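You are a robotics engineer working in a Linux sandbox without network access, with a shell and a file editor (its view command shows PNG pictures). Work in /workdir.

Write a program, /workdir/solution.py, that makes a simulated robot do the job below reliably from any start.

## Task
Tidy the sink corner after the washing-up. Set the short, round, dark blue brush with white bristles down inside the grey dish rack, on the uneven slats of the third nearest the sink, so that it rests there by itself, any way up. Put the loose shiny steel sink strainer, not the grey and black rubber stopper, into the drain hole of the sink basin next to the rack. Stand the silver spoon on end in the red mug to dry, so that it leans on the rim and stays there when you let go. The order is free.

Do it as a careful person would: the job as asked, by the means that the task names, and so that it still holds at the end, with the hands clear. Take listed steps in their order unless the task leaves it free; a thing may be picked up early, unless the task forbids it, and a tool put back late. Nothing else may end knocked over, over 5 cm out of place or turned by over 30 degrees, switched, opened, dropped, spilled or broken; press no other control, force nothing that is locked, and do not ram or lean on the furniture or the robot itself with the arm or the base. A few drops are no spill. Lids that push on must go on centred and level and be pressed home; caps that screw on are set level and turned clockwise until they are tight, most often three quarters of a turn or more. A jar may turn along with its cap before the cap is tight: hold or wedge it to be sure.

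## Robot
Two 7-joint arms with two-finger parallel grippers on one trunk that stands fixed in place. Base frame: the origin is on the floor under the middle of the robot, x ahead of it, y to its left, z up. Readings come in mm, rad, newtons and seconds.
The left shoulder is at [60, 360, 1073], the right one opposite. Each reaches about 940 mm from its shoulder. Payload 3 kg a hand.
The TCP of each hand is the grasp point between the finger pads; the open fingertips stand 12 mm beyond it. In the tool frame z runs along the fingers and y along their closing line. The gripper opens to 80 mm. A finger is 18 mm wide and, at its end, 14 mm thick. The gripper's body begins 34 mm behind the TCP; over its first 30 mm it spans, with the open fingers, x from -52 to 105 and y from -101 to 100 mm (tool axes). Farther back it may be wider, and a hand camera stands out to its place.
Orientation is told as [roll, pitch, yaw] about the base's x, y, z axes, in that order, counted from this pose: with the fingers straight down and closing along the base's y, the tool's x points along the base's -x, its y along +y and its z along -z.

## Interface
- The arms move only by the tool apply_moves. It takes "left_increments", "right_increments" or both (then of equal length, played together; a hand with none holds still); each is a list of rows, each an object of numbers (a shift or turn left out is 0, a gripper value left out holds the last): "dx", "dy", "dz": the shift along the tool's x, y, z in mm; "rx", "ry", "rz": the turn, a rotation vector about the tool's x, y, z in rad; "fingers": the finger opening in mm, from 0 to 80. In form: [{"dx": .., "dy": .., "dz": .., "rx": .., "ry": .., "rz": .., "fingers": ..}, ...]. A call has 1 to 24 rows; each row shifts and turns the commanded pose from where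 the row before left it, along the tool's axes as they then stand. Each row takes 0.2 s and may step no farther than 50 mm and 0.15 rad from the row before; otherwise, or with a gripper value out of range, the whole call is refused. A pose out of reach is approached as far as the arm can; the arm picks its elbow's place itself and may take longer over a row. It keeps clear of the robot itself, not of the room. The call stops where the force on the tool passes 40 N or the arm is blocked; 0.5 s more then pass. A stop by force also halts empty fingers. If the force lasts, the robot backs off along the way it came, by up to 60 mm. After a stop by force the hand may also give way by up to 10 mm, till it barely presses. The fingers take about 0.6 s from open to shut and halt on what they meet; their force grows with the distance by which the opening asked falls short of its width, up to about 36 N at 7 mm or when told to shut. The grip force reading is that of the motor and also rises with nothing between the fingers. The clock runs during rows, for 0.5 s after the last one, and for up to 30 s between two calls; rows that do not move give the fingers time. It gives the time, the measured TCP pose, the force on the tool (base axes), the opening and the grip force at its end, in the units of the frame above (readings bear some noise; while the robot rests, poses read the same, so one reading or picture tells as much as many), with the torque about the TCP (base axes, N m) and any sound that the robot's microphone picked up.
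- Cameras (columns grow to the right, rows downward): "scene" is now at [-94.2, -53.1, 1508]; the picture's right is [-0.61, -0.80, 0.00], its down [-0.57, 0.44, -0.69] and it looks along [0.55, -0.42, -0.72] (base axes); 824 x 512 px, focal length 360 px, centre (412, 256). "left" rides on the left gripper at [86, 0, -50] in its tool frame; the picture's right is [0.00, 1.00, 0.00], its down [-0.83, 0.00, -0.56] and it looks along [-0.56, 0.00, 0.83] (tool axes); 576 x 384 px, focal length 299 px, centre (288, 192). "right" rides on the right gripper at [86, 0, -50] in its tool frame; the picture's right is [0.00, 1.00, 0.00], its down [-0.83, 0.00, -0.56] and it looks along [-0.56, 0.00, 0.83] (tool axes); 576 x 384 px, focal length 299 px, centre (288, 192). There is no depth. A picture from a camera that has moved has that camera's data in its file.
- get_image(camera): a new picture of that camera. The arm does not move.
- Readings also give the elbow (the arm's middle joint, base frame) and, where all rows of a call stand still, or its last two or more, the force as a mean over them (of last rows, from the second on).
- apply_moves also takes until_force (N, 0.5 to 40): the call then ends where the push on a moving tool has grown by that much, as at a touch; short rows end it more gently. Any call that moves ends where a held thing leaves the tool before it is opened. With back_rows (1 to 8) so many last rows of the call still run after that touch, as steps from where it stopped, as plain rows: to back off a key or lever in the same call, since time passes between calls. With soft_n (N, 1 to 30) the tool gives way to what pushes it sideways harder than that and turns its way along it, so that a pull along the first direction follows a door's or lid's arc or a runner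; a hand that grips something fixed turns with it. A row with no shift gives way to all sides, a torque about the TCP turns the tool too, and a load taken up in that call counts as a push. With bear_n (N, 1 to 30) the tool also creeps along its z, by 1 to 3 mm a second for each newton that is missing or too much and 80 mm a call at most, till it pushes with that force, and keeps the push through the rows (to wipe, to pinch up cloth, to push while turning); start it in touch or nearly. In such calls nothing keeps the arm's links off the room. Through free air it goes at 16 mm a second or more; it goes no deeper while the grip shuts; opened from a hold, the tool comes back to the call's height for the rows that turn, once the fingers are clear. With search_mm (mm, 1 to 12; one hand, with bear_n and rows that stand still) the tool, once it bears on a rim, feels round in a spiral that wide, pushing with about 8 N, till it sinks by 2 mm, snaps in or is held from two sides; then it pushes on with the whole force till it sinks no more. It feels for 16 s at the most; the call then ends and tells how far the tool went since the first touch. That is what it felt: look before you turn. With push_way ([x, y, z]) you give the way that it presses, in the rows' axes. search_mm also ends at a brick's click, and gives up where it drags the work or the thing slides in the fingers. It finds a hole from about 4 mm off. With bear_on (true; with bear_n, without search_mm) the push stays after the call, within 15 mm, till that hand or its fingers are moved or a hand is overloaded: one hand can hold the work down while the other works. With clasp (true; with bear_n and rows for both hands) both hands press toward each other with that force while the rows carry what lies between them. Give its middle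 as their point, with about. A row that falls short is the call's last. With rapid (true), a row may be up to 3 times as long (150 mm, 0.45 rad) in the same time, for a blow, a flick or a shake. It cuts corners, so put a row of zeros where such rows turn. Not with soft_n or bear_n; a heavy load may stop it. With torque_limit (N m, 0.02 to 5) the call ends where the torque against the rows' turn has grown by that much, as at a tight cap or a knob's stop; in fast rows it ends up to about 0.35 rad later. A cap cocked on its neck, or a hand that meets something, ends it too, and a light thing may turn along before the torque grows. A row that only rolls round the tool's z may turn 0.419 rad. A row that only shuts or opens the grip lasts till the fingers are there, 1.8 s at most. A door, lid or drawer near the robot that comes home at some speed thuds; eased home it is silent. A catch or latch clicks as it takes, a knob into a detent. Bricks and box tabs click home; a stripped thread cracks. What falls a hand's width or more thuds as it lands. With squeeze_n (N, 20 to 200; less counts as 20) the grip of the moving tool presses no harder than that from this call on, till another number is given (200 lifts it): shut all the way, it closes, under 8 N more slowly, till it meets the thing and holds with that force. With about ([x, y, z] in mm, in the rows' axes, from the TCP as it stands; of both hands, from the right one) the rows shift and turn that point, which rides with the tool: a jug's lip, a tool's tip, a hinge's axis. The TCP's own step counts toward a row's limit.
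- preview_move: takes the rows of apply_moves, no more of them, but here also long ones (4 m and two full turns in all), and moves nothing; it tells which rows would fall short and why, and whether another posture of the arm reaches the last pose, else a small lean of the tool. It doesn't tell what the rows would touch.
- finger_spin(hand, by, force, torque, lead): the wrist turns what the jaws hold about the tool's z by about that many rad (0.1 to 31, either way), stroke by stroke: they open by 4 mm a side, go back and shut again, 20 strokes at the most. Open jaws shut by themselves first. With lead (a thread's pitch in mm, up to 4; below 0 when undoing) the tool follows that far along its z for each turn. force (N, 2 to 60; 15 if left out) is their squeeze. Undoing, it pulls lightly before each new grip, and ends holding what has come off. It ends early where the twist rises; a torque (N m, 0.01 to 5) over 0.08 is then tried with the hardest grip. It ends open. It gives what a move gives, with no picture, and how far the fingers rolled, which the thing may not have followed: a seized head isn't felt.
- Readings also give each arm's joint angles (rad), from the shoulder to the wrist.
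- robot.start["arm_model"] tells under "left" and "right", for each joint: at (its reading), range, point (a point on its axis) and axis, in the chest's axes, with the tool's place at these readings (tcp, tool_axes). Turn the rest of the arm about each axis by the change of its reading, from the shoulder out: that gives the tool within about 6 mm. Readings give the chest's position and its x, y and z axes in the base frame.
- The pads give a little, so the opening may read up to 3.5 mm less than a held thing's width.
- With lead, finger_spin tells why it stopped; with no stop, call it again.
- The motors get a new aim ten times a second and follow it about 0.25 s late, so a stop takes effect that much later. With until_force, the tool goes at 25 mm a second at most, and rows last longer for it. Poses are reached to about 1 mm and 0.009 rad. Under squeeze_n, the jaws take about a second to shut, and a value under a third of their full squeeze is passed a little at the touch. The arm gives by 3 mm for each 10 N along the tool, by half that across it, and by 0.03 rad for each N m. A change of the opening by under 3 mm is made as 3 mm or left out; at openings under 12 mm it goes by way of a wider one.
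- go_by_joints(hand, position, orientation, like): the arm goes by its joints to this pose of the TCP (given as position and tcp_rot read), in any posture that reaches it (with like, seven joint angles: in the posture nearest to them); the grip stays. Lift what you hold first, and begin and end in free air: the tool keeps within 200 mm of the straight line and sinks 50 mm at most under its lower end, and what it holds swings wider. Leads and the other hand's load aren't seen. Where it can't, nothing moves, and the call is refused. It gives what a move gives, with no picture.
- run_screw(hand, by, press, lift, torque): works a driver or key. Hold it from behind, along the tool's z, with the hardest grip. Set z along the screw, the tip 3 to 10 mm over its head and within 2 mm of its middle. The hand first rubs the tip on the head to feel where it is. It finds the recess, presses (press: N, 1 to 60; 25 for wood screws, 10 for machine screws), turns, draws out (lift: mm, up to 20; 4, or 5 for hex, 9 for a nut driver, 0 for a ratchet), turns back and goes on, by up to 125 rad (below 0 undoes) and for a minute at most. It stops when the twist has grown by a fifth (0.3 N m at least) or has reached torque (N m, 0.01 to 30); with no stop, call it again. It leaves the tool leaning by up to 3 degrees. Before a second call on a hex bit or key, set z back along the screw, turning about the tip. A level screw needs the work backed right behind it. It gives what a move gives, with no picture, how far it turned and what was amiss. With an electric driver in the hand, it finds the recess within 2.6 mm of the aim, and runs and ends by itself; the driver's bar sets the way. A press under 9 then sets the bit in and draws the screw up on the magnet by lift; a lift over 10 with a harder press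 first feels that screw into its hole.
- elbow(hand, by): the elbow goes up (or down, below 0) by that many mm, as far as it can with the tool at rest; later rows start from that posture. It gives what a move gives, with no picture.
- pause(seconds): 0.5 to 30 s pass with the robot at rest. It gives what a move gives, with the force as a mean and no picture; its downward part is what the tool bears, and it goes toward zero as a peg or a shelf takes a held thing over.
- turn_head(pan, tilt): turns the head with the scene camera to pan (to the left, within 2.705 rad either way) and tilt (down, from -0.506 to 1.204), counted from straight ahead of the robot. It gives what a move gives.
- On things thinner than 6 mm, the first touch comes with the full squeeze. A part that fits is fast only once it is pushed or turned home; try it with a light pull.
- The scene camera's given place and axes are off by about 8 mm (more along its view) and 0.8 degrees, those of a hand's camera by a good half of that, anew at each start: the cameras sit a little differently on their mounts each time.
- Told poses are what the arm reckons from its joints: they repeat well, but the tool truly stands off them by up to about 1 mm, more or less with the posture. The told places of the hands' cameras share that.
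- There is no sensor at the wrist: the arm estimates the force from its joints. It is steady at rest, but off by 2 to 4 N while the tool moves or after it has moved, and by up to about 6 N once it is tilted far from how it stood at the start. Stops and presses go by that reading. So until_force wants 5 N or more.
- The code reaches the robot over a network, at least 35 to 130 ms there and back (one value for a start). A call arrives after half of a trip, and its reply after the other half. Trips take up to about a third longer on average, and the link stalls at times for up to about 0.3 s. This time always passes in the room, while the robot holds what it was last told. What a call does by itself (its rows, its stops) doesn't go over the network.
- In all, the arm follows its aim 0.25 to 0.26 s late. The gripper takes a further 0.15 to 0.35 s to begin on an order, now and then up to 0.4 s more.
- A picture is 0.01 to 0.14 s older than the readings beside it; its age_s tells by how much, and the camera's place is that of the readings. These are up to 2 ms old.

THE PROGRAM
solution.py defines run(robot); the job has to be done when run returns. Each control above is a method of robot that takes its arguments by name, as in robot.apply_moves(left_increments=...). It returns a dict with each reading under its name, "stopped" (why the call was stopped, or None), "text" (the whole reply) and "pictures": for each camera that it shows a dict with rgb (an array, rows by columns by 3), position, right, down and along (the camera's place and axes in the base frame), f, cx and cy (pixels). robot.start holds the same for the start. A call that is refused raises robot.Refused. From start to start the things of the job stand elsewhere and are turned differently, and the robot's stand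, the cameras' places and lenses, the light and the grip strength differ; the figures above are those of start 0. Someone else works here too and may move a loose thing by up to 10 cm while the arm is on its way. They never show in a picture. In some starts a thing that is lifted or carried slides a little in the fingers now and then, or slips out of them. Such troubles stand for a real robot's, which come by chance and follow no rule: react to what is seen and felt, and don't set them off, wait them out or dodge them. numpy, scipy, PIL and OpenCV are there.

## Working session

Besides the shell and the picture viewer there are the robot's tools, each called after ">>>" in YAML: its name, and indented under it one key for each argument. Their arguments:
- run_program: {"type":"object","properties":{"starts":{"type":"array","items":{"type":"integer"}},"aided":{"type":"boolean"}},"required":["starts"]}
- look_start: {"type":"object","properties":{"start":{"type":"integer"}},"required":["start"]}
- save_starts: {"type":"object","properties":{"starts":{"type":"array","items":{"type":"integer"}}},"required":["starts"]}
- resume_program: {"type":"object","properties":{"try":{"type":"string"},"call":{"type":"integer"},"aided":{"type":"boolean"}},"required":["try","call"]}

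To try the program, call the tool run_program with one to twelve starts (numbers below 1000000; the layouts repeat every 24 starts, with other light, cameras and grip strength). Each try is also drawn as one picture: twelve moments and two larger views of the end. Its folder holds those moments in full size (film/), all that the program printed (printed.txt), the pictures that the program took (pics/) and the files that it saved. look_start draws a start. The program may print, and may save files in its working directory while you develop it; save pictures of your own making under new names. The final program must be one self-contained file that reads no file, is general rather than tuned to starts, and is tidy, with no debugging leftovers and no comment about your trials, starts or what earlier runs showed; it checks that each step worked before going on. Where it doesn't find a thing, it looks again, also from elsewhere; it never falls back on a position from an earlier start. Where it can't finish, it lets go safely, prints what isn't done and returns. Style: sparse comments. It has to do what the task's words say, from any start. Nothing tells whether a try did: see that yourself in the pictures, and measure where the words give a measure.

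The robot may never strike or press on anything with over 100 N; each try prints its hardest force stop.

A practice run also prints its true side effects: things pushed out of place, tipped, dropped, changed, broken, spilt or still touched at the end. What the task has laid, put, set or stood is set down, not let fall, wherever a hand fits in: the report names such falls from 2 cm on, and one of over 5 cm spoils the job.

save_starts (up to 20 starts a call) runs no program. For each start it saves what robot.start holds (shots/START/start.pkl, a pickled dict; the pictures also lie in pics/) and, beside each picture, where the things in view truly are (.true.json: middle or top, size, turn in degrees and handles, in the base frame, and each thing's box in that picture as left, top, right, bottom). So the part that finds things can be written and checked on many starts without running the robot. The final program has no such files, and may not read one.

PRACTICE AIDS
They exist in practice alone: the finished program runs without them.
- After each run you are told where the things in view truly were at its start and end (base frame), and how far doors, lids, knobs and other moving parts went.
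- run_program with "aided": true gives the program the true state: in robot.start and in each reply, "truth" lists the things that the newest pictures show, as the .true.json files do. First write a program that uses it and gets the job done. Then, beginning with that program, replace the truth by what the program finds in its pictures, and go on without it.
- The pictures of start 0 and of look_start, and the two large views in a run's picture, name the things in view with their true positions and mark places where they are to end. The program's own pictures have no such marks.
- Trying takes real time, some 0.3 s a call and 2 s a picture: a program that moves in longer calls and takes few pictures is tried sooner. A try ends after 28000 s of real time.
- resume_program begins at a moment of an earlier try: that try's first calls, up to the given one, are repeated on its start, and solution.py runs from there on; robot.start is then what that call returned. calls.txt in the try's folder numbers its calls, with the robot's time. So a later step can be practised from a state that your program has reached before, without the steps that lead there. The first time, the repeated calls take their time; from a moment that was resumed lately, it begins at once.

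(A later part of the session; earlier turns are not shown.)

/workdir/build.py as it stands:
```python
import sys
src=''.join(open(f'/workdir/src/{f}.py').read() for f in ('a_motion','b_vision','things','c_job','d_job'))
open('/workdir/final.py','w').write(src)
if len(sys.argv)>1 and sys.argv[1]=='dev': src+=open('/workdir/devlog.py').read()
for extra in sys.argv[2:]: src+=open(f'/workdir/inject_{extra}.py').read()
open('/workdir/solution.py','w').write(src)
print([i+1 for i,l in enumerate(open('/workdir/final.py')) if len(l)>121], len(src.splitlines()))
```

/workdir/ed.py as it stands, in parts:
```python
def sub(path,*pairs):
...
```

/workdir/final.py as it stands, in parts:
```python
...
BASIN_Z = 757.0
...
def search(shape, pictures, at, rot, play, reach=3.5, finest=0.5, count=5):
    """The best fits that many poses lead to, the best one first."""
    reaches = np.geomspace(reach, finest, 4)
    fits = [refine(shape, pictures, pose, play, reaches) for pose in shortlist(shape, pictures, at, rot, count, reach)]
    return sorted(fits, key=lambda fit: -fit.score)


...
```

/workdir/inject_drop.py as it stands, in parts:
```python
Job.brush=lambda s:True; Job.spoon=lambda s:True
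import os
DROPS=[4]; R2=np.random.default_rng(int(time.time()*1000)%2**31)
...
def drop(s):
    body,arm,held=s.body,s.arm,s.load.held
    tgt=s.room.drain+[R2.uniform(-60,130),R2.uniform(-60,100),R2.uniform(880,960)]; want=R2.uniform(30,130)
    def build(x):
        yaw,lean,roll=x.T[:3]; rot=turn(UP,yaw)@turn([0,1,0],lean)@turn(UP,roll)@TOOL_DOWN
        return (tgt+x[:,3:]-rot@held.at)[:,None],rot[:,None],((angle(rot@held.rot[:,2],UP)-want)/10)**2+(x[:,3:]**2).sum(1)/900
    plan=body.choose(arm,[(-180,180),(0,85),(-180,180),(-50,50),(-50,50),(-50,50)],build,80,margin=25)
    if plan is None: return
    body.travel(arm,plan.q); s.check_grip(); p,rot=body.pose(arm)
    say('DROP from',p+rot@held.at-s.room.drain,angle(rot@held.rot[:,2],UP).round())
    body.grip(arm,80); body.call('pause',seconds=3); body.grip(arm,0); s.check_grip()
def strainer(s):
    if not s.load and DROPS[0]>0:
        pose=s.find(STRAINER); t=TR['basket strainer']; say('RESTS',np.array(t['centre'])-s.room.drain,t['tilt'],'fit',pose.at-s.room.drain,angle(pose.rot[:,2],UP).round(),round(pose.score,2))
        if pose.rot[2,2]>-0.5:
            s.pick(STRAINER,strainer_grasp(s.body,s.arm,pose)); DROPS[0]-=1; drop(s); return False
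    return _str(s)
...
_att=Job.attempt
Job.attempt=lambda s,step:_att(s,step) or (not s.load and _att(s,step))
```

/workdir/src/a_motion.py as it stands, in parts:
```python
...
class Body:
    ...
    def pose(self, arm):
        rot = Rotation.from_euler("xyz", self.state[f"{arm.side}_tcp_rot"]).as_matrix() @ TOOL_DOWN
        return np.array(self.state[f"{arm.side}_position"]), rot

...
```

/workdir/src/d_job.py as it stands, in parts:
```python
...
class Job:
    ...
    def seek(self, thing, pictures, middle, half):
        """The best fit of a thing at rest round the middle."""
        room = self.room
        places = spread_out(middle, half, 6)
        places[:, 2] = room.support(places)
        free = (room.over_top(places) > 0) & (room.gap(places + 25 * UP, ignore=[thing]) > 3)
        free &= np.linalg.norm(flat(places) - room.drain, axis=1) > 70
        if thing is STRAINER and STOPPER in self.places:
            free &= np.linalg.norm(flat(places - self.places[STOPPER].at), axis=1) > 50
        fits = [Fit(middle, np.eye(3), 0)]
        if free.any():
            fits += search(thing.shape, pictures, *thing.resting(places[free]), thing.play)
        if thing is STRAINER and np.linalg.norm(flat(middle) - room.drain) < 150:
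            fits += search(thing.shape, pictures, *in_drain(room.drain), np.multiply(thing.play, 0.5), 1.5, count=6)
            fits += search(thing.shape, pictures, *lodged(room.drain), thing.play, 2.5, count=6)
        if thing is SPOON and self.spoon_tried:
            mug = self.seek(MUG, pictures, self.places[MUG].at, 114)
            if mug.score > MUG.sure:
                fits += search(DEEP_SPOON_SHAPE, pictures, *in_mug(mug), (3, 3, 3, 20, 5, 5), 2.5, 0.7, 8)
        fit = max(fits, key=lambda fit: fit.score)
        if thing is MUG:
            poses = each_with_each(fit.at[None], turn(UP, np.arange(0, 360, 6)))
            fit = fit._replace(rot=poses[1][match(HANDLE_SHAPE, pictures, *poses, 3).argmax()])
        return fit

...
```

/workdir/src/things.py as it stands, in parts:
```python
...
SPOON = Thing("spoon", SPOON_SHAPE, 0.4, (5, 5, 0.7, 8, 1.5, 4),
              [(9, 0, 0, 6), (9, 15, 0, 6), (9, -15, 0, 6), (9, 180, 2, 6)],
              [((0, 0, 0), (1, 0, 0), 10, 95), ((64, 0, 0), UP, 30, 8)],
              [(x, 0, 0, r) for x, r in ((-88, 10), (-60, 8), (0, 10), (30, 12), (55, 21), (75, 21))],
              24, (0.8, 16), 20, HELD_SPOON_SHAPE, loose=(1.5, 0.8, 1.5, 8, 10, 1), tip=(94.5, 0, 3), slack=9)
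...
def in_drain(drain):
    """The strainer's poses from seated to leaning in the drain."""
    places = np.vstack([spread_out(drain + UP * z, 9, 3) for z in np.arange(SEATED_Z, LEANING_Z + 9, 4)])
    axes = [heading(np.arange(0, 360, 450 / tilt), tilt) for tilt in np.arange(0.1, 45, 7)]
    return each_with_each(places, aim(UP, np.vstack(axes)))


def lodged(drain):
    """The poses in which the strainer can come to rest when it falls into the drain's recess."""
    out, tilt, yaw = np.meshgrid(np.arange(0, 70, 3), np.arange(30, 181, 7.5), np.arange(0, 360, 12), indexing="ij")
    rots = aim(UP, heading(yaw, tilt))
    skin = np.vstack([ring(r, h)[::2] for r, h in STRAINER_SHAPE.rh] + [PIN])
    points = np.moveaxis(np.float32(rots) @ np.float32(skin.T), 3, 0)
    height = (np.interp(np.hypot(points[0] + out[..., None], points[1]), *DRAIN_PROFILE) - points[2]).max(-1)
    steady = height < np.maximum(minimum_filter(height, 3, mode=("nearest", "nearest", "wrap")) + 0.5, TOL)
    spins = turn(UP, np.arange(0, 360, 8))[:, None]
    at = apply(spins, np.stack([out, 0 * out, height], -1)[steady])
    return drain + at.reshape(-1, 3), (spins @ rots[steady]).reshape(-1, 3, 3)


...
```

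```bash
cd /workdir && python - <<'E'
from ed import sub
sub('src/things.py',("+ 0.5, TOL)","+ 0.5, BASIN_Z)"))
sub('src/d_job.py',(("""            fits += search(thing.shape, pictures, *in_drain""","        if thing is SPOON and self.spoon_tried"),"""            for poses in (in_drain(room.drain), lodged(room.drain)):
                fits += search(thing.shape, pictures, *poses, np.multiply(thing.play, 0.5), 1.5, count=8)
"""))
sub('inject_drop.py',("Job.brush=lambda s:True; ",""),("R2.uniform(-60,130),R2.uniform(-60,100)","R2.uniform(-40,90),R2.uniform(-40,60)"),("R2.uniform(30,130)","R2.uniform(60,150)"),
("        if pose.rot[2,2]>-0.5:","        if pose.rot[2,2]>-0.5 and pose.at[2]>741:"),
("Job.attempt=lambda s,step:_att(s,step) or (not s.load and _att(s,step))","Job.attempt=lambda s,step:_att(s,step) or (not s.load and DROPS[0]<3 and _att(s,step))"))
E
python build.py dev drop
```

```text
[] 1770
```

>>> run_program:
  starts: [100,101,102,107,110,119]
  aided: true

```text
start 100: the program ran to its end; ended at 350 s after 211 calls; force stops 0; side effects: strainer was dropped, not set down; basket strainer was let fall 9 cm into its place; picture: runs/033_start100/film.png
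truly, at the start (base frame, mm): palm brush middle [917.0, -251.0, 958.0], turned -6.0 degrees; dish rack top [769.0, 64.0, 941.0], turned -90.0 degrees; basket strainer middle [921.0, -345.0, 951.0], turned -89.0 degrees; basket drain hole top [659.0, -299.0, 728.0], turned -90.0 degrees; spoon middle [484.0, 241.0, 919.0], turned 117.0 degrees; mug middle [413.0, 7.0, 957.0], turned -68.0 degrees; pull-down spray head middle [736.0, -319.0, 1147.0], slid to -0.0 (shut 0.0, open 75.0); spray button middle [740.0, -335.0, 1134.0], slid to -0.0 (shut 0.0, open 2.0); dish rack middle [789.0, 165.0, 979.0], turned -90.0 degrees; tap spout middle [841.0, -421.0, 1252.0], turned to -45.1 degrees (shut -45.0, open 48.0)
truly, at the end (base frame, mm): palm brush middle [733.0, 67.0, 971.0], turned 4.0 degrees; dish rack top [769.0, 64.0, 941.0], turned -90.0 degrees; basket strainer middle [658.0, -299.0, 735.0], turned -75.0 degrees; basket drain hole top [659.0, -299.0, 728.0], turned -90.0 degrees; spoon middle [484.0, 241.0, 919.0], turned 117.0 degrees; tea towel middle [581.0, 475.0, 913.0], its own corners [[455.0, 565.0, 911.0], [453.0, 559.0, 913.0], [463.0, 560.0, 914.0], [464.0, 563.0, 916.0]], 26% lying open
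truly, parts that move: pull-down spray head slides from 0 (shut) to 75 (open) mm: -0 at the start, -0 to -0 on the way, -0 at the end; spray button slides from 0 (shut) to 2 (open) mm: -0 at the start, -0 to -0 on the way, -0 at the end; tap spout turns from -45 (shut) to 48 (open) degrees: -45.1 at the start, -45.1 to -44.3 on the way, -44.3 at the end; brush soap button slides from 0 (shut) to 6 (open) mm: -0 at the start, -0 to -0 on the way, -0 at the end; tap lever turns from 0 (shut) to 42 (open) degrees: -0 at the start, -0 to -0 on the way, -0 at the end; tap heat knob turns from 0 (shut) to 90 (open) degrees: -0 at the start, -0 to -0 on the way, -0 at the end; left sink cupboard door turns from 0 (shut) to 108 (open) degrees: 0 at the start, 0 to 0 on the way, 0 at the end
strainer: the strainer has slipped out of the fingers
strainer: the strainer has slipped out of the fingers
Done.

start 101: the program ran to its end; ended at 851 s after 541 calls; force stops 0; side effects: strainer on the floor; picture: runs/033_start101/film.png
truly, at the start (base frame, mm): palm brush middle [867.0, -301.0, 958.0], turned -6.0 degrees; dish rack top [719.0, 14.0, 941.0], turned -90.0 degrees; basket strainer middle [871.0, -395.0, 951.0], turned -89.0 degrees; basket drain hole top [609.0, -349.0, 728.0], turned -90.0 degrees; spoon middle [400.0, 268.0, 919.0], turned -168.0 degrees; pull-down spray head middle [686.0, -369.0, 1147.0], slid to -0.0 (shut 0.0, open 75.0); mug middle [386.0, 45.0, 957.0], turned 66.0 degrees; dish rack middle [739.0, 115.0, 979.0], turned -90.0 degrees; tea towel middle [531.0, 425.0, 913.0], its own corners [[405.0, 515.0, 911.0], [403.0, 509.0, 913.0], [413.0, 510.0, 914.0], [414.0, 513.0, 916.0]], 26% lying open; brush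 soap button middle [872.0, -254.0, 957.0], slid to -0.0 (shut 0.0, open 6.0); disposer stopper middle [842.0, -176.0, 930.0], turned -90.0 degrees; rack cutlery cup middle [912.0, -8.0, 969.0], turned -90.0 degrees
truly, at the end (base frame, mm): palm brush middle [709.0, 10.0, 971.0], turned 3.0 degrees; dish rack top [721.0, 13.0, 941.0], turned -90.0 degrees; basket drain hole top [609.0, -349.0, 728.0], turned -90.0 degrees; spoon middle [400.0, 268.0, 919.0], turned -168.0 degrees; tea towel middle [531.0, 425.0, 913.0], its own corners [[405.0, 515.0, 911.0], [403.0, 509.0, 913.0], [413.0, 510.0, 914.0], [414.0, 513.0, 916.0]], 26% lying open
truly, parts that move: pull-down spray head slides from 0 (shut) to 75 (open) mm: -0 at the start, -0 to -0 on the way, -0 at the end; brush soap button slides from 0 (shut) to 6 (open) mm: -0 at the start, -0 to -0 on the way, -0 at the end; tap spout turns from -45 (shut) to 48 (open) degrees: -45.1 at the start, -45.1 to -45.1 on the way, -45.1 at the end; tap lever turns from 0 (shut) to 42 (open) degrees: -0 at the start, -0 to -0 on the way, -0 at the end; tap heat knob turns from 0 (shut) to 90 (open) degrees: -0 at the start, -0 to -0 on the way, -0 at the end; spray button slides from 0 (shut) to 2 (open) mm: -0 at the start, -0 to -0 on the way, -0 at the end
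strainer: the strainer has slipped out of the fingers
strainer: the strainer has slipped out of the fingers
strainer: the strainer was not found
strainer: the strainer was not found
strainer: the strainer was not found
strainer: the strainer was not found
Not done: the strainer is not in the drain.

start 102: the program crashed; ended at 235 s after 141 calls; force stops 0; side effects: none; picture: runs/033_start102/film.png
truly, at the start (base frame, mm): palm brush middle [767.0, -451.0, 958.0], turned -6.0 degrees; dish rack top [619.0, -136.0, 941.0], turned -90.0 degrees; basket strainer middle [771.0, -545.0, 951.0], turned -89.0 degrees; basket drain hole top [509.0, -499.0, 728.0], turned -90.0 degrees; spoon middle [273.0, 51.0, 919.0], turned -103.0 degrees; red mug top [323.0, -116.0, 917.0], turned -23.0 degrees; mug middle [339.0, -123.0, 957.0], turned -23.0 degrees; pull-down spray head middle [586.0, -519.0, 1147.0], slid to -0.0 (shut 0.0, open 75.0); dish rack middle [639.0, -35.0, 979.0], turned -90.0 degrees; tea towel middle [431.0, 275.0, 913.0], its own corners [[305.0, 365.0, 911.0], [303.0, 359.0, 913.0], [313.0, 360.0, 914.0], [314.0, 363.0, 916.0]], 26% lying open
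truly, at the end (base frame, mm): palm brush middle [603.0, -137.0, 971.0], turned -2.0 degrees; dish rack top [619.0, -136.0, 941.0], turned -90.0 degrees; basket strainer middle [586.0, -392.0, 785.0], turned -92.0 degrees; basket drain hole top [509.0, -499.0, 728.0], turned -90.0 degrees; spoon middle [273.0, 51.0, 919.0], turned -103.0 degrees; red mug top [323.0, -116.0, 917.0], turned -23.0 degrees; disposer stopper middle [742.0, -326.0, 930.0], turned -90.0 degrees; brush soap button middle [605.0, -89.0, 971.0], slid to -0.0 (shut 0.0, open 6.0); rack cutlery cup middle [812.0, -158.0, 969.0], turned -90.0 degrees; ribbed drip mat middle [731.0, -702.0, 923.0], turned -90.0 degrees; dish rack middle [639.0, -35.0, 979.0], turned -90.0 degrees; mug middle [339.0, -123.0, 957.0], turned -23.0 degrees
truly, parts that move: pull-down spray head slides from 0 (shut) to 75 (open) mm: -0 at the start, -0 to -0 on the way, -0 at the end; tap spout turns from -45 (shut) to 48 (open) degrees: -45.1 at the start, -45.1 to -45.1 on the way, -45.1 at the end; brush soap button slides from 0 (shut) to 6 (open) mm: -0 at the start, -0 to -0 on the way, -0 at the end; tap lever turns from 0 (shut) to 42 (open) degrees: -0 at the start, -0 to -0 on the way, -0 at the end; tap heat knob turns from 0 (shut) to 90 (open) degrees: -0 at the start, -0 to -0 on the way, -0 at the end; left sink cupboard door turns from 0 (shut) to 108 (open) degrees: 0 at the start, 0 to 0 on the way, 0 at the end
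rainer: the strainer has slipped out of the fingers
Traceback (most recent call last):
  File "solution.py", line 1744, in run
    try: _run(robot)
         ~~~~^^^^^^^
  File "solution.py", line 1657, in run
    if not job.load and job.attempt(step):
                        ~~~~~~~~~~~^^^^^^
  File "solution.py", line 1770, in <lambda>
    Job.attempt=lambda s,step:_att(s,step) or (not s.load and DROPS[0]<3 and _att(s,step))
                              ~~~~^^^^^^^^
  File "solution.py", line 1638, in attempt
    if step():
       ~~~~^^
  File "solution.py", line 1764, in strainer
    pose=s.find(STRAINER); t=TR['basket strainer']; say('RESTS',np.array(t['centre'])-s.room.drain,t['tilt'],'fit',pose.at-s.room.drain,angle(pose.rot[:,2],UP).round(),round(pose.score,2))
  File "solution.py", line 1387, in find
    if last and self.inspect(thing, last):
                ~~~~~~~~~~~~^^^^^^^^^^^^^
  File "solution.py", line 1372, in inspect
    fit = self.seek(thing, earlier + pictures, guess.at, 114)
  File "solution.py", line 1693, in g
    try: r=f(*a,**k)
           ~^^^^^^^^
  File "solution.py", line 1346, in seek
    fits += search(thing.shape, pictures, *thing.resting(places[free]), thing.play)
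            ~~~~~~^^^^^^^^^^^^^^^^^^^^^^^^^^^^^^^^^^^^^^^^^^^^^^^^^^^^^^^^^^^^^^^^^
  File "solution.py", line 1693, in g
    try: r=f(*a,**k)
           ~^^^^^^^^
  File "solution.py", line 805, in search
    fits = [refine(shape, pictures, pose, play, reaches) for pose in shortlist(shape, pictures, at, rot, count, reach)]
                                                                     ~~~~~~~~~^^^^^^^^^^^^^^^^^^^^^^^^^^^^^^^^^^^^^^^^
  File "solution.py", line 789, in shortlist
    keep = np.argsort(-match(shape, pictures, at, rot, reach * 1.3, thin=5))[:max(len(at) // 25, 1500)]
                       ~~~~~^^^^^^^^^^^^^^^^^^^^^^^^^^^^^^^^^^^^^^^^^^^^^^^
  File "solution.py", line 756, in match
    edge = sample(edges, uv)
  File "solution.py", line 495, in sample
    return cv2.remap(image, uv, None, cv2.INTER_LINEAR, borderValue=0)
           ~~~~~~~~~^^^^^^^^^^^^^^^^^^^^^^^^^^^^^^^^^^^^^^^^^^^^^^^^^^
cv2.error: OpenCV(4.12.0) /io/opencv/modules/imgproc/src/imgwarp.cpp:1703: error: (-215:Assertion failed) !_map1.empty() in function 'remap'

start 107: the program ran to its end; ended at 736 s after 464 calls; force stops 0; side effects: none; picture: runs/033_start107/film.png
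truly, at the start (base frame, mm): palm brush middle [767.0, -401.0, 958.0], turned -6.0 degrees; dish rack top [619.0, -86.0, 941.0], turned -90.0 degrees; basket strainer middle [771.0, -495.0, 951.0], turned -89.0 degrees; basket drain hole top [509.0, -449.0, 728.0], turned -90.0 degrees; spoon middle [292.0, 139.0, 919.0], turned 154.0 degrees; pull-down spray head middle [586.0, -469.0, 1147.0], slid to -0.0 (shut 0.0, open 75.0); dish rack middle [639.0, 15.0, 979.0], turned -90.0 degrees; mug middle [269.0, -151.0, 957.0], turned 126.0 degrees; tap spout middle [691.0, -571.0, 1252.0], turned to -45.1 degrees (shut -45.0, open 48.0); rack cutlery cup middle [812.0, -108.0, 969.0], turned -90.0 degrees; tea towel middle [431.0, 325.0, 913.0], its own corners [[305.0, 415.0, 911.0], [303.0, 409.0, 913.0], [313.0, 410.0, 914.0], [314.0, 413.0, 916.0]], 26% lying open; disposer stopper middle [742.0, -276.0, 930.0], turned -90.0 degrees
truly, at the end (base frame, mm): palm brush middle [606.0, -88.0, 971.0], turned 1.0 degrees; dish rack top [619.0, -86.0, 941.0], turned -90.0 degrees; basket strainer middle [509.0, -449.0, 735.0], turned 172.0 degrees; basket drain hole top [509.0, -449.0, 728.0], turned -90.0 degrees; spoon middle [292.0, 139.0, 919.0], turned 154.0 degrees; pull-down spray head middle [586.0, -469.0, 1147.0], slid to -0.0 (shut 0.0, open 75.0); tap spout middle [691.0, -571.0, 1252.0], turned to -45.1 degrees (shut -45.0, open 48.0); tea towel middle [431.0, 325.0, 913.0], its own corners [[305.0, 415.0, 911.0], [303.0, 409.0, 913.0], [313.0, 410.0, 914.0], [314.0, 413.0, 916.0]], 26% lying open
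truly, parts that move: pull-down spray head slides from 0 (shut) to 75 (open) mm: -0 at the start, -0 to -0 on the way, -0 at the end; tap spout turns from -45 (shut) to 48 (open) degrees: -45.1 at the start, -45.1 to -45.1 on the way, -45.1 at the end; brush soap button slides from 0 (shut) to 6 (open) mm: -0 at the start, -0 to -0 on the way, -0 at the end; tap lever turns from 0 (shut) to 42 (open) degrees: -0 at the start, -0 to -0 on the way, -0 at the end; tap heat knob turns from 0 (shut) to 90 (open) degrees: -0 at the start, -0 to -0 on the way, -0 at the end; left sink cupboard door turns from 0 (shut) to 108 (open) degrees: 0 at the start, 0 to 0 on the way, 0 at the end
strainer: the strainer has slipped out of the fingers
strainer: the strainer has slipped out of the fingers
strainer: the strainer has slipped out of the fingers
strainer: the strainer has slipped out of the fingers
strainer: the strainer has slipped out of the fingers
strainer: the strainer has slipped out of the fingers
Done.

start 110: the program ran to its end; ended at 597 s after 362 calls; force stops 0; side effects: strainer was dropped, not set down; basket strainer was let fall 9 cm into its place; picture: runs/033_start110/film.png
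truly, at the start (base frame, mm): palm brush middle [917.0, -351.0, 958.0], turned -6.0 degrees; dish rack top [769.0, -36.0, 941.0], turned -90.0 degrees; basket strainer middle [921.0, -445.0, 951.0], turned -89.0 degrees; basket drain hole top [659.0, -399.0, 728.0], turned -90.0 degrees; spoon middle [418.0, 243.0, 919.0], turned -93.0 degrees; pull-down spray head middle [736.0, -419.0, 1147.0], slid to -0.0 (shut 0.0, open 75.0); tap spout middle [841.0, -521.0, 1252.0], turned to -45.1 degrees (shut -45.0, open 48.0); dish rack middle [789.0, 65.0, 979.0], turned -90.0 degrees; mug middle [436.0, -52.0, 957.0], turned -87.0 degrees; tea towel middle [581.0, 375.0, 913.0], its own corners [[455.0, 465.0, 911.0], [453.0, 459.0, 913.0], [463.0, 460.0, 914.0], [464.0, 463.0, 916.0]], 26% lying open
truly, at the end (base frame, mm): palm brush middle [756.0, -37.0, 970.0], turned 4.0 degrees; dish rack top [769.0, -36.0, 941.0], turned -90.0 degrees; basket strainer middle [659.0, -399.0, 735.0], turned -112.0 degrees; basket drain hole top [659.0, -399.0, 728.0], turned -90.0 degrees; spoon middle [418.0, 243.0, 919.0], turned -93.0 degrees
truly, parts that move: pull-down spray head slides from 0 (shut) to 75 (open) mm: -0 at the start, -0 to -0 on the way, -0 at the end; tap spout turns from -45 (shut) to 48 (open) degrees: -45.1 at the start, -45.1 to -45.1 on the way, -45.1 at the end; brush soap button slides from 0 (shut) to 6 (open) mm: -0 at the start, -0 to -0 on the way, -0 at the end; tap lever turns from 0 (shut) to 42 (open) degrees: -0 at the start, -0 to -0 on the way, -0 at the end; tap heat knob turns from 0 (shut) to 90 (open) degrees: -0 at the start, -0 to -0 on the way, -0 at the end; spray button slides from 0 (shut) to 2 (open) mm: -0 at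 the start, -0 to -0 on the way, -0 at the end; left sink cupboard door turns from 0 (shut) to 108 (open) degrees: 0 at the start, 0 to 0 on the way, 0 at the end
strainer: the strainer has slipped out of the fingers
strainer: the strainer has slipped out of the fingers
strainer: the strainer has slipped out of the fingers
strainer: the strainer has slipped out of the fingers
Done.

start 119: the program ran to its end; ended at 834 s after 522 calls; force stops 0; side effects: strainer on the floor; picture: runs/033_start119/film.png
truly, at the start (base frame, mm): palm brush middle [817.0, -152.0, 958.0], turned -6.0 degrees; dish rack top [669.0, 164.0, 941.0], turned -90.0 degrees; basket strainer middle [821.0, -245.0, 951.0], turned -89.0 degrees; basket drain hole top [559.0, -199.0, 728.0], turned -90.0 degrees; spoon middle [343.0, 261.0, 919.0], turned 178.0 degrees; dish rack middle [689.0, 264.0, 979.0], turned -90.0 degrees; mug middle [376.0, 94.0, 957.0], turned 168.0 degrees; rack cutlery cup middle [862.0, 142.0, 969.0], turned -90.0 degrees; pull-down spray head middle [636.0, -219.0, 1147.0], slid to -0.0 (shut 0.0, open 75.0)
truly, at the end (base frame, mm): palm brush middle [653.0, 160.0, 971.0], turned 15.0 degrees; basket drain hole top [559.0, -199.0, 728.0], turned -90.0 degrees; spoon middle [343.0, 261.0, 919.0], turned 178.0 degrees; tea towel middle [481.0, 575.0, 913.0], its own corners [[355.0, 665.0, 911.0], [353.0, 659.0, 913.0], [363.0, 660.0, 914.0], [364.0, 663.0, 916.0]], 26% lying open
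truly, parts that move: pull-down spray head slides from 0 (shut) to 75 (open) mm: -0 at the start, -0 to -0 on the way, -0 at the end; tap spout turns from -45 (shut) to 48 (open) degrees: -45.1 at the start, -45.1 to -45.1 on the way, -45.1 at the end; tap lever turns from 0 (shut) to 42 (open) degrees: -0 at the start, -0 to -0 on the way, -0 at the end; tap heat knob turns from 0 (shut) to 90 (open) degrees: -0 at the start, -0 to -0 on the way, -0 at the end; brush soap button slides from 0 (shut) to 6 (open) mm: -0 at the start, -0 to -0 on the way, -0 at the end
strainer: the strainer has slipped out of the fingers
strainer: the strainer has slipped out of the fingers
strainer: the strainer was not found
strainer: the strainer was not found
strainer: the strainer was not found
strainer: the strainer was not found
Not done: the strainer is not in the drain.
```

```bash
cd /workdir && for s in 100 101 102 107 110 119; do echo == $s; awk '/RESTS/{on=1} on' runs/033_start$s/dev.txt | grep -v 'confirm ' | cut -c1-140 | awk '/seek/{n++; if(n>3) next} /DROP/{n=0} /RESTS/{n=0} /lowered/{n=0} /DEVIATES/{d++; if(d>3) next} {print}'; done
```

```text
== 100
114 RESTS [263.  -45.2 951. ] 44 fit [262.3 -46.6 950.2] 44.0 0.37
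114   strainer_grasp r [  76.  -122.3    0.     0.3] gap 2.3 cost 62.1 
134   load 22 CHANGED [-32.7  -0.7  12.3] w 14.2 err [-0.1 -0.9 -0.8] 2d
134   ROUTE [14.6 33.4] 15.0 1.1s
144 DROP from [ 57.2 -28.3 929.8] 100.0
153 TROUBLE check_grip the strainer has slipped out of the fingers w 23.9
163 seek strainer [23, 24] [ -4.   2. 754.] tilt 8.0 0.21 err [ -8.9 -98.5 -30.2] 52d 2.8s
173 seek strainer [23, 24, 25, 26] [  3. 102. 782.] tilt 48.0 0.37 err [-1.6  1.  -2.3] 1d 4.2s
185 seek strainer [25, 26, 27, 28] [  4. 101. 783.] tilt 48.0 0.41 err [-1.3  0.  -1. ] 0d 4.3s
185 RESTS [  5.  100.8 784. ] 48 fit [  3.7 100.9 783. ] 48.0 0.41
185   strainer_grasp r [  -0.  -101.7    0.1    0. ] gap 10.1 cost 0.7 
205   load 31  [ 0.1 -0.  19.3] w 14.4 err [-1.6 -1.2 -1.5] 1d
211 DROP from [-33.1  24.  955.4] 80.0
223 TROUBLE check_grip the strainer has slipped out of the fingers w 23.9
237 seek strainer [32, 33] [-106.   92.  785.] tilt 47.0 0.42 err [-0.8 -1.9  0.4] 3d 2.4s
253 seek strainer [32, 33, 34, 35] [-106.   94.  785.] tilt 47.0 0.34 err [-1.  -0.1 -0.1] 2d 3.5s
253 RESTS [-105.    93.8  785. ] 47 fit [-106.    93.7  784.9] 47.0 0.34
253   strainer_grasp r [   6.9 -141.1    0.5   -1. ] gap 14.3 cost 1.7 
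277   load 38  [-2.6 -0.  20.8] w 14.9 err [-0.4 -0.7  0.1] 1d
284 DROP from [-35.5  18.6 959. ] 79.0
296   strainer_set_down r [58.8  0.  -0.3  0.4] gap 10.7 cost 0.8 {'seat': np.True_}
304   load 39 CHANGED [-5.1 -0.4 25.7] w 14.9 err [ 0.4  0.5 -0.2] 2d
304   strainer_set_down r [151.1   0.   -0.5   0.5] gap 8.5 cost 0.2 {'seat': np.True_}
309   load 40  [-5.1 -0.4 25.7] w 14.9 err [-0.3  0.6  0.4] 0d
312   load 41  [-5.1 -0.4 25.7] w 14.9 err [-0.1 -0.5  0.7] 0d
315   lowered -0.3 w 14.9
330 seek strainer [42, 43] [ -1.  -0. 735.] tilt 1.0 0.32 err [-0.7 -1.2  0.1] 1d 2.6s
330 RESTS [  0.    0.8 735. ] 0 fit [ -0.6  -0.3 735.1] 1.0 0.32
340 seek strainer [44, 45] [ -0.  -1. 735.] tilt 1.0 0.35 err [-0.3 -1.6 -0.3] 1d 2.7s
350 end
== 101
119 RESTS [262.4 -47.  951. ] 44 fit [262.5 -47.  951. ] 44.0 0.37
119   strainer_grasp r [-54.6  79.3   0.2  -0.3] gap 10.0 cost 10.8 
139   load 22  [20.5  0.  11.6] w 14.8 err [-0.8 -1.4  0.7] 2d
151 DROP from [ 40.2  50.2 886.7] 117.0
165 TROUBLE check_grip the strainer has slipped out of the fingers w 24.1
172 seek strainer [23, 24] [ 62.  56. 782.] tilt 47.0 0.4 err [-0.7 -0.4 -0.8] 1d 2.5s
172 RESTS [ 62.4  56.  783. ] 47 fit [ 61.7  55.6 782.2] 47.0 0.4
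172   strainer_grasp r [ 0.  85.3  0.4  0.6] gap 29.3 cost 0.5 
189   load 27  [ 0.  -0.  19.3] w 15.2 err [-1.   0.4 -0. ] 1d
196 DROP from [ 95.   -6.4 962.1] 85.0
214 TROUBLE check_grip the strainer has slipped out of the fingers w 19.2
229 seek strainer [28, 29] [ -2.   1. 757.] tilt 6.0 0.25 err [-60.9  31.  -95.9] 16d 2.7s
243 seek strainer [28, 29, 30, 31] [ -2.   0. 762.] tilt 161.0 0.16 err [ 13.8  26.4 -72.7] 160d 4.3s
257 seek strainer [32, 33] [  1.  -3. 763.] tilt 150.0 0.21 err [  14.7  -92.6 -182.4] 147d 3.1s
346 mount left 3 [-6.  -3.1 -0.6 -1.8 -0.8  4.9]
851 end
== 102
113 RESTS [262.  -46.7 951. ] 44 fit [262.8 -47.1 951.1] 44.0 0.38
113   strainer_grasp r [-49.4  70.3   0.1  -0.7] gap 8.8 cost 6.6 
129   load 22  [19.5  0.  10.9] w 14.5 err [ 1.5  0.  -0.1] 1d
136 DROP from [ 35.3  47.5 961.2] 80.0
145 TROUBLE check_grip the strainer has slipped out of the fingers w 24.1
156 seek strainer [23, 24] [-25.  67. 786.] tilt 177.0 0.49 err [ 0.4  0.4 -2.1] 1d 2.6s
168 seek strainer [23, 24, 25, 26] [-25.  67. 786.] tilt 177.0 0.5 err [ 0.5  0.6 -2.2] 1d 3.9s
168 RESTS [-25.   66.3 788. ] 177 fit [-24.5  66.8 785.8] 177.0 0.5
178 seek strainer [27, 28] [-24.  67. 786.] tilt 177.0 0.56 err [ 0.6  0.7 -2.3] 1d 2.7s
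178   pin_grasp r [  46.4 -137.8    0.6    0.7] gap 9.1 cost 9.7 
199   load 31  [15.9 -0.  17.6] w 5.9 err [ 1.2 -0.1 -2.3] 1d
199   strainer_tip_back r [-132.8   59.1   -1.6   64.5] gap 10.0 cost 2.1 
215   lowered 1.0 w 5.9
235 end
== 107
113 RESTS [262.3 -46.6 951. ] 44 fit [262.6 -46.4 951.3] 44.0 0.4
113   strainer_grasp r [-49.   80.4   0.1  -0.5] gap 8.9 cost 6.4 
129 stopped apply_moves stopped in row 6 (right hand): the held thing left the tool; the commanded pose is now the measured one
129 TROUBLE move stopped in row 6 (right hand): the held thing left the tool; the commanded pose is now the measured one w 0.0
131 TROUBLE check_grip the strainer has slipped out of the fingers w 24.0
142 seek strainer [22, 23] [288. -35. 966.] tilt 161.0 0.26 err [-4.9 -6.7 28.2] 160d 0.7s
152 seek strainer [22, 23, 24, 25] [293. -30. 964.] tilt 172.0 0.2 err [ 0.1 -1.3 25.5] 155d 1.2s
161 seek strainer [26, 27] [293. -28. 939.] tilt 17.0 0.41 err [0.2 0.5 0.6] 1d 1.2s
170 RESTS [293.3 -28.6 938. ] 17 fit [293.4 -28.3 937.9] 17.0 0.47
170   strainer_grasp r [  0.  -60.8   0.3   0.3] gap 10.0 cost 1.0 
188   load 32  [-0.9  0.  20.5] w 15.2 err [0.4 0.4 0.6] 0d
201 DROP from [ 86.2  55.5 951.5] 85.0
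214 TROUBLE check_grip the strainer has slipped out of the fingers w 24.0
227 seek strainer [33, 34] [  1.  -7. 752.] tilt 49.0 0.25 err [-0.3  1.1 -0.8] 1d 3.2s
240 seek strainer [33, 34, 35, 36] [  1.  -7. 753.] tilt 49.0 0.31 err [-0.2  1.  -0.3] 1d 4.4s
240 RESTS [  1.3  -7.6 753. ] 50 fit [  1.1  -6.6 752.7] 49.0 0.31
240   strainer_grasp r [ -24.9 -105.3    0.2    0.5] gap 6.7 cost 6.5 
263 stopped apply_moves stopped in row 6 (right hand): the held thing left the tool; the commanded pose is now the measured one
263 TROUBLE move stopped in row 6 (right hand): the held thing left the tool; the commanded pose is now the measured one w 0.0
266 TROUBLE check_grip the strainer has slipped out of the fingers w 24.0
268   ROUTE [13.2 30. ] 13.0 0.4s
279 seek strainer [39, 40] [ 13.   2. 756.] tilt 1.0 0.38 err [-0.1  0.2  0.5] 1d 2.7s
279 RESTS [ 13.3   1.4 756. ] 0 fit [ 13.2   1.6 756.5] 1.0 0.38
279   strainer_grasp r [   3.1 -157.5    0.5   -0.2] gap 10.0 cost 1.2 
297   load 43 CHANGED [-2.2 -1.4 33.1] w 14.4 err [-0.1  0.4  0.1] 2d
297   ROUTE [ 6.9 33.1] 7.0 1.8s
306 DROP from [ 52.3  54.5 911.5] 64.0
315 TROUBLE check_grip the strainer has slipped out of the fingers w 24.0
327 seek strainer [44, 45] [-32.  64. 787.] tilt 177.0 0.52 err [-0.2  0.3 -1.5] 1d 2.5s
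335 seek strainer [44, 45, 46, 47] [-32.  64. 786.] tilt 177.0 0.53 err [-0.2  0.4 -1.9] 1d 4.0s
335 RESTS [-31.7  63.4 788. ] 177 fit [-32.   63.8 786.1] 177.0 0.53
346 seek strainer [48, 49] [-32.  64. 785.] tilt 177.0 0.53 err [ 0.   0.4 -3.1] 3d 2.5s
346   pin_grasp r [ 45.8 -46.2   0.9   0.9] gap 9.1 cost 10.1 
364   load 52  [16.   0.  17.8] w 6.4 err [ 0.1  1.  -2.9] 0d
364   strainer_tip_back r [-133.1   59.2   -2.2   74.2] gap 10.0 cost 2.8 
383   lowered -0.7 w 6.4
398 seek strainer [53, 54] [ 75.  90. 783.] tilt 42.0 0.42 err [ 0.1  0.5 -0.7] 1d 1.9s
398 RESTS [ 75.3  89.4 784. ] 42 fit [ 75.4  89.9 783.3] 42.0 0.42
398   strainer_grasp r [-61.2  82.7   0.3  -0.9] gap 9.3 cost 18.4 
420   load 57  [21.5 -0.  12.9] w 14.8 err [ 1.1  0.6 -0.8] 2d
428 DROP from [ 77.4 -41.5 888.4] 85.0
437 TROUBLE check_grip the strainer has slipped out of the fingers w 24.0
449 seek strainer [58, 59] [-25.  14. 779.] tilt 179.0 0.41 err [ 0.1  1.2 -1.6] 3d 2.5s
459 seek strainer [58, 59, 60, 61] [-25.  13. 779.] tilt 179.0 0.45 err [ 0.1  1.  -1.7] 3d 3.9s
459 RESTS [-24.7  12.4 781. ] 180 fit [-24.6  13.4 779.3] 179.0 0.45
470 seek strainer [62, 63] [-24.  14. 779.] tilt 179.0 0.44 err [ 0.4  1.2 -2.2] 2d 2.3s
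470   pin_grasp r [ 44.8 -24.1   2.6  -0.7] gap 9.0 cost 11.5 
494   load 66  [15.4  0.  18.6] w 6.0 err [ 0.7  0.  -3.1] 1d
494   strainer_tip_back r [-143.2   60.9   14.6  105. ] gap 9.8 cost 3.4 
513   lowered -1.0 w 6.0
526 seek strainer [67, 68] [ 96.  79. 784.] tilt 42.0 0.4 err [0.2 1.7 0.1] 2d 2.5s
526 RESTS [ 96.3  77.4 784. ] 43 fit [ 96.5  79.1 784.1] 42.0 0.4
526   strainer_grasp r [-54.   70.3   0.   -0.8] gap 8.3 cost 14.7 
531   ROUTE [35.6 13.5] 13.0 0.5s
536 DEVIATES [0.37, 0.27, -0.52, 2.59, -0.22, -0.22, 0.21] [-0.04, -0.01, 0.07, 0.0, 0.14, 0.0, -0.13]
547   load 71  [20.3 -0.  13. ] w 14.4 err [ 0.6  1.2 -0. ] 1d
547   ROUTE [13.5 25.4] 13.0 1.4s
556 DROP from [ -0.7 -10.8 933.7] 125.0
570 TROUBLE check_grip the strainer has slipped out of the fingers w 24.0
578 seek strainer [72, 73] [  2. -89. 787.] tilt 176.0 0.6 err [ 0.1  0.1 -1.8] 2d 2.3s
587 seek strainer [72, 73, 74, 75] [  2. -88. 788.] tilt 176.0 0.59 err [ 0.   0.3 -1.4] 2d 3.8s
587   pin_grasp r [ 46.5 -12.1   2.4  -0.8] gap 9.1 cost 9.9 
607   load 78  [15.   0.  17.5] w 6.0 err [ 0.6 -0.2 -2. ] 1d
607   strainer_tip_back r [147.9  59.5  -0.4 104.2] gap 9.8 cost 2.3 
623   lowered 0.5 w 6.0
638 seek strainer [79, 80] [103. -31. 784.] tilt 41.0 0.43 err [ 1.1  0.5 -0.4] 2d 2.2s
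638   strainer_grasp r [-56.9 109.8   0.1   0.1] gap 8.8 cost 14.5 
657   load 83  [21.5  0.  12.4] w 14.8 err [ 0.7  0.4 -0.6] 2d
657   strainer_set_down r [62.6 24.4  0.3  0.3] gap 7.8 cost 1.1 {'seat': np.False_}
664   load 84  [21.5  0.  12.4] w 14.8 err [ 0.4  1.  -1. ] 2d
666   load 85  [21.5  0.  12.4] w 14.8 err [ 0.9  1.4 -0.7] 2d
670   lowered 2.5 w 14.8
686 seek strainer [86, 87] [ -0.   1. 756.] tilt 21.0 0.38 err [0.5 0.2 0.7] 2d 2.6s
686   strainer_grasp r [ -0.  -70.2   0.4  -0.8] gap 12.2 cost 0.2 
701   load 90  [ 0.3 -0.  20.3] w 15.2 err [1.2 0.1 0.5] 1d
701   strainer_set_down r [-170.6    0.    -0.3    0.6] gap 12.5 cost 0.3 {'seat': np.True_}
707   load 91  [ 0.3 -0.  20.3] w 15.2 err [-0.1 -0.6  1. ] 3d
709   load 92  [ 0.3 -0.  20.3] w 15.2 err [-0.1  0.2  0.7] 0d
713   lowered 0.1 w 15.2
727 seek strainer [93, 94] [  0.  -1. 736.] tilt 1.0 0.37 err [0.2 0.1 0.5] 1d 2.5s
736 end
== 110
116 RESTS [262.9 -45.2 951. ] 44 fit [262.8 -46.5 950.9] 44.0 0.4
116   strainer_grasp r [-72.6  34.    0.1  -0.8] gap 9.9 cost 42.3 
133   load 22 CHANGED [27.8  0.9 13.9] w 14.6 err [-1.3  1.6  0.8] 4d
140 DROP from [ 45.6 -11.9 920.1] 119.0
148 TROUBLE check_grip the strainer has slipped out of the fingers w 23.9
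154 seek strainer [23, 24] [103.  85. 784.] tilt 45.0 0.42 err [ 0.3  0.1 -0.7] 1d 2.9s
167 seek strainer [23, 24, 25, 26] [104.  85. 784.] tilt 45.0 0.35 err [ 0.6  0.2 -0.6] 1d 4.4s
167 RESTS [102.9  84.8 785. ] 45 fit [103.5  85.  784.4] 45.0 0.35
167   strainer_grasp r [-26.8  31.5   0.1   0.4] gap 6.4 cost 7.1 
193   load 29  [11.2  0.  17.9] w 14.6 err [0.5 1.8 0.2] 1d
197 DROP from [ 56.3  16.2 954. ] 104.0
210 TROUBLE check_grip the strainer has slipped out of the fingers w 20.6
224 seek strainer [30, 31] [ 23. -15. 772.] tilt 80.0 0.19 err [2.  2.5 7.2] 6d 2.5s
234 seek strainer [30, 31, 32, 33] [ 21. -18. 766.] tilt 85.0 0.25 err [-0.  -1.   1.4] 0d 3.8s
234 RESTS [ 20.9 -17.2 765. ] 86 fit [ 20.9 -18.2 766.4] 85.0 0.25
234   strainer_grasp r [-45.7 -90.5   0.1  -0.7] gap 6.5 cost 10.3 
244 DEVIATES [-0.35, 0.38, 0.25, 2.08, -1.18, -0.23, -2.12] [-0.0, -0.01, 0.01, 0.04, 0.16, -0.0, -0.15]
260   load 36  [18.6  0.  12.7] w 15.0 err [0.  0.7 1. ] 3d
271 DROP from [ 70.6 -33.2 945.6] 125.0
284 TROUBLE check_grip the strainer has slipped out of the fingers w 23.9
291 seek strainer [37, 38] [  9.  -5. 761.] tilt 12.0 0.2 err [ 73.2 -65.5 -26.8] 170d 2.4s
300 seek strainer [37, 38, 39, 40] [  9.  -5. 762.] tilt 12.0 0.16 err [ 73.  -66.2 -25.8] 169d 4.2s
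311 seek strainer [41, 42] [-64.  61. 787.] tilt 178.0 0.62 err [ 0.1 -0.3 -1.1] 2d 3.0s
324 RESTS [-64.1  60.8 788. ] 178 fit [-64.5  60.8 785.3] 177.0 0.44
336 seek strainer [45, 46] [-65.  61. 785.] tilt 177.0 0.52 err [-0.5  0.3 -3.1] 1d 1.9s
336   pin_grasp r [ 47.8 170.8   2.9   0.7] gap 9.0 cost 9.2 
358   load 49  [16.8  0.  18.2] w 5.7 err [-0.4  0.1 -3.5] 1d
358   strainer_tip_back r [-73.6  53.7  13.7 -84.1] gap 9.9 cost 2.5 
371   lowered 2.3 w 5.9
384 seek strainer [50, 51] [-86. 104. 783.] tilt 40.0 0.34 err [ 1.1  0.8 -2.2] 2d 2.9s
384 RESTS [-87.1 102.8 785. ] 42 fit [-86.  103.6 782.8] 40.0 0.34
384   strainer_grasp r [-46.5  54.7   0.2   0.5] gap 9.2 cost 5.5 
404   load 54 CHANGED [22.6  1.7  7.5] w 14.7 err [-0.6 -2.   1.2] 4d
414 DROP from [ 35.1   5.1 911.9] 114.0
427 TROUBLE check_grip the strainer has slipped out of the fingers w 23.9
433 seek strainer [55, 56] [-11. -79. 784.] tilt 173.0 0.4 err [ 0.1 -6.3 -3.6] 2d 2.4s
450 seek strainer [55, 56, 57, 58] [-11. -74. 786.] tilt 175.0 0.4 err [ 0.  -1.8 -2.2] 2d 3.6s
450   pin_grasp r [ 47.3 -24.5   2.4   0. ] gap 9.1 cost 9.7 
471   load 61 CHANGED [16.5  0.7  8.2] w 5.7 err [-3.2  4.5 18.8] 13d
471   strainer_tip_back r [-153.    54.8   13.3   86.7] gap 10.0 cost 1.2 
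485   lowered -4.9 w 5.7
500 seek strainer [62, 63] [108. 104. 785.] tilt 42.0 0.4 err [ 1.2 -0.1 -0.2] 1d 2.4s
500   strainer_grasp r [-76.   81.6   0.1  -1. ] gap 4.2 cost 55.2 
520   load 66 CHANGED [27.7  0.7  7.1] w 14.4 err [-1.1 -0.9  0.7] 1d
520   strainer_set_down r [46.2 45.7  0.5 -0.1] gap 6.4 cost 19.6 {'seat': np.False_}
525   load 67 CHANGED [27.5  0.5  9.8] w 14.3 err [-0.8 -0.9  0.9] 1d
525   strainer_set_down r [51.2 39.5  0.2  0.3] gap 6.9 cost 11.0 {'seat': np.False_}
528   load 68  [27.5  0.5  9.8] w 14.3 err [-1.2 -0.4  0.4] 1d
530   load 69  [27.5  0.5  9.8] w 14.1 err [-1.4 -1.6  1.9] 4d
534   lowered 13.1 w 14.1
547 seek strainer [70, 71] [  1.   1. 756.] tilt 21.0 0.37 err [ 0.9 -0.1  1.2] 1d 2.4s
547   strainer_grasp r [  0.  -37.8   0.1  -0.9] gap 13.6 cost 0.8 
564   load 74  [-0.2 -0.  19.5] w 14.7 err [0.6 0.6 0.9] 0d
564   strainer_set_down r [180.    0.   -0.3   0.6] gap 13.1 cost 0.4 {'seat': np.True_}
568   load 75  [-0.2 -0.  19.5] w 14.7 err [0.5 0.4 1. ] 2d
570   load 76  [-0.2 -0.  19.5] w 14.6 err [0.2 0.2 1.6] 0d
574   lowered 0.8 w 14.6
590 seek strainer [77, 78] [  0.  -0. 735.] tilt 2.0 0.34 err [-0.7 -1.1  0. ] 2d 2.4s
597 end
== 119
121 RESTS [261.7 -47.1 951. ] 44 fit [262.7 -46.6 951.1] 45.0 0.38
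121   strainer_grasp r [-50.1  69.1   0.1  -0.3] gap 9.3 cost 6.7 
139   load 22  [19.9  0.  10.9] w 14.6 err [1.1 0.4 0.8] 2d
148 DROP from [ 38.   38.8 889.9] 94.0
162 TROUBLE check_grip the strainer has slipped out of the fingers w 24.1
174 seek strainer [23, 24] [ 81.  10. 783.] tilt 48.0 0.43 err [-0.1  0.5 -0.2] 1d 2.7s
174 RESTS [ 80.7   9.9 783. ] 48 fit [ 80.6  10.4 782.8] 48.0 0.43
174   strainer_grasp r [  0.  136.2   0.3   0.9] gap 10.0 cost 0.9 
193   load 27  [-0.7 -0.  20.3] w 15.0 err [-0.2 -0.4 -0.7] 1d
199 DROP from [  4.6  35.  944. ] 75.0
213 TROUBLE check_grip the strainer has slipped out of the fingers w 20.1
230 seek strainer [28, 29] [-27.   3. 778.] tilt 121.0 0.27 err [-13.3 -64.3 -75.1] 133d 2.4s
244 seek strainer [28, 29, 30, 31] [  1.   3. 762.] tilt 7.0 0.17 err [ 54.5 -15.5 -93.4] 30d 4.1s
254 seek strainer [32, 33] [-22. -26. 767.] tilt 90.0 0.21 err [  50.8   41.6 -167.2] 102d 2.9s
324 mount left 3 [-4.4 -1.5 -6.  -2.3  1.2 -1.6]
734   ROUTE [36.5 25.7] 26.0 5.1s
758 DEVIATES [0.78, 1.04, 0.32, 1.21, -0.01, -0.24, -3.3] [0.01, -0.0, -0.05, -0.0, -0.11, 0.0, 0.14]
834 end
```

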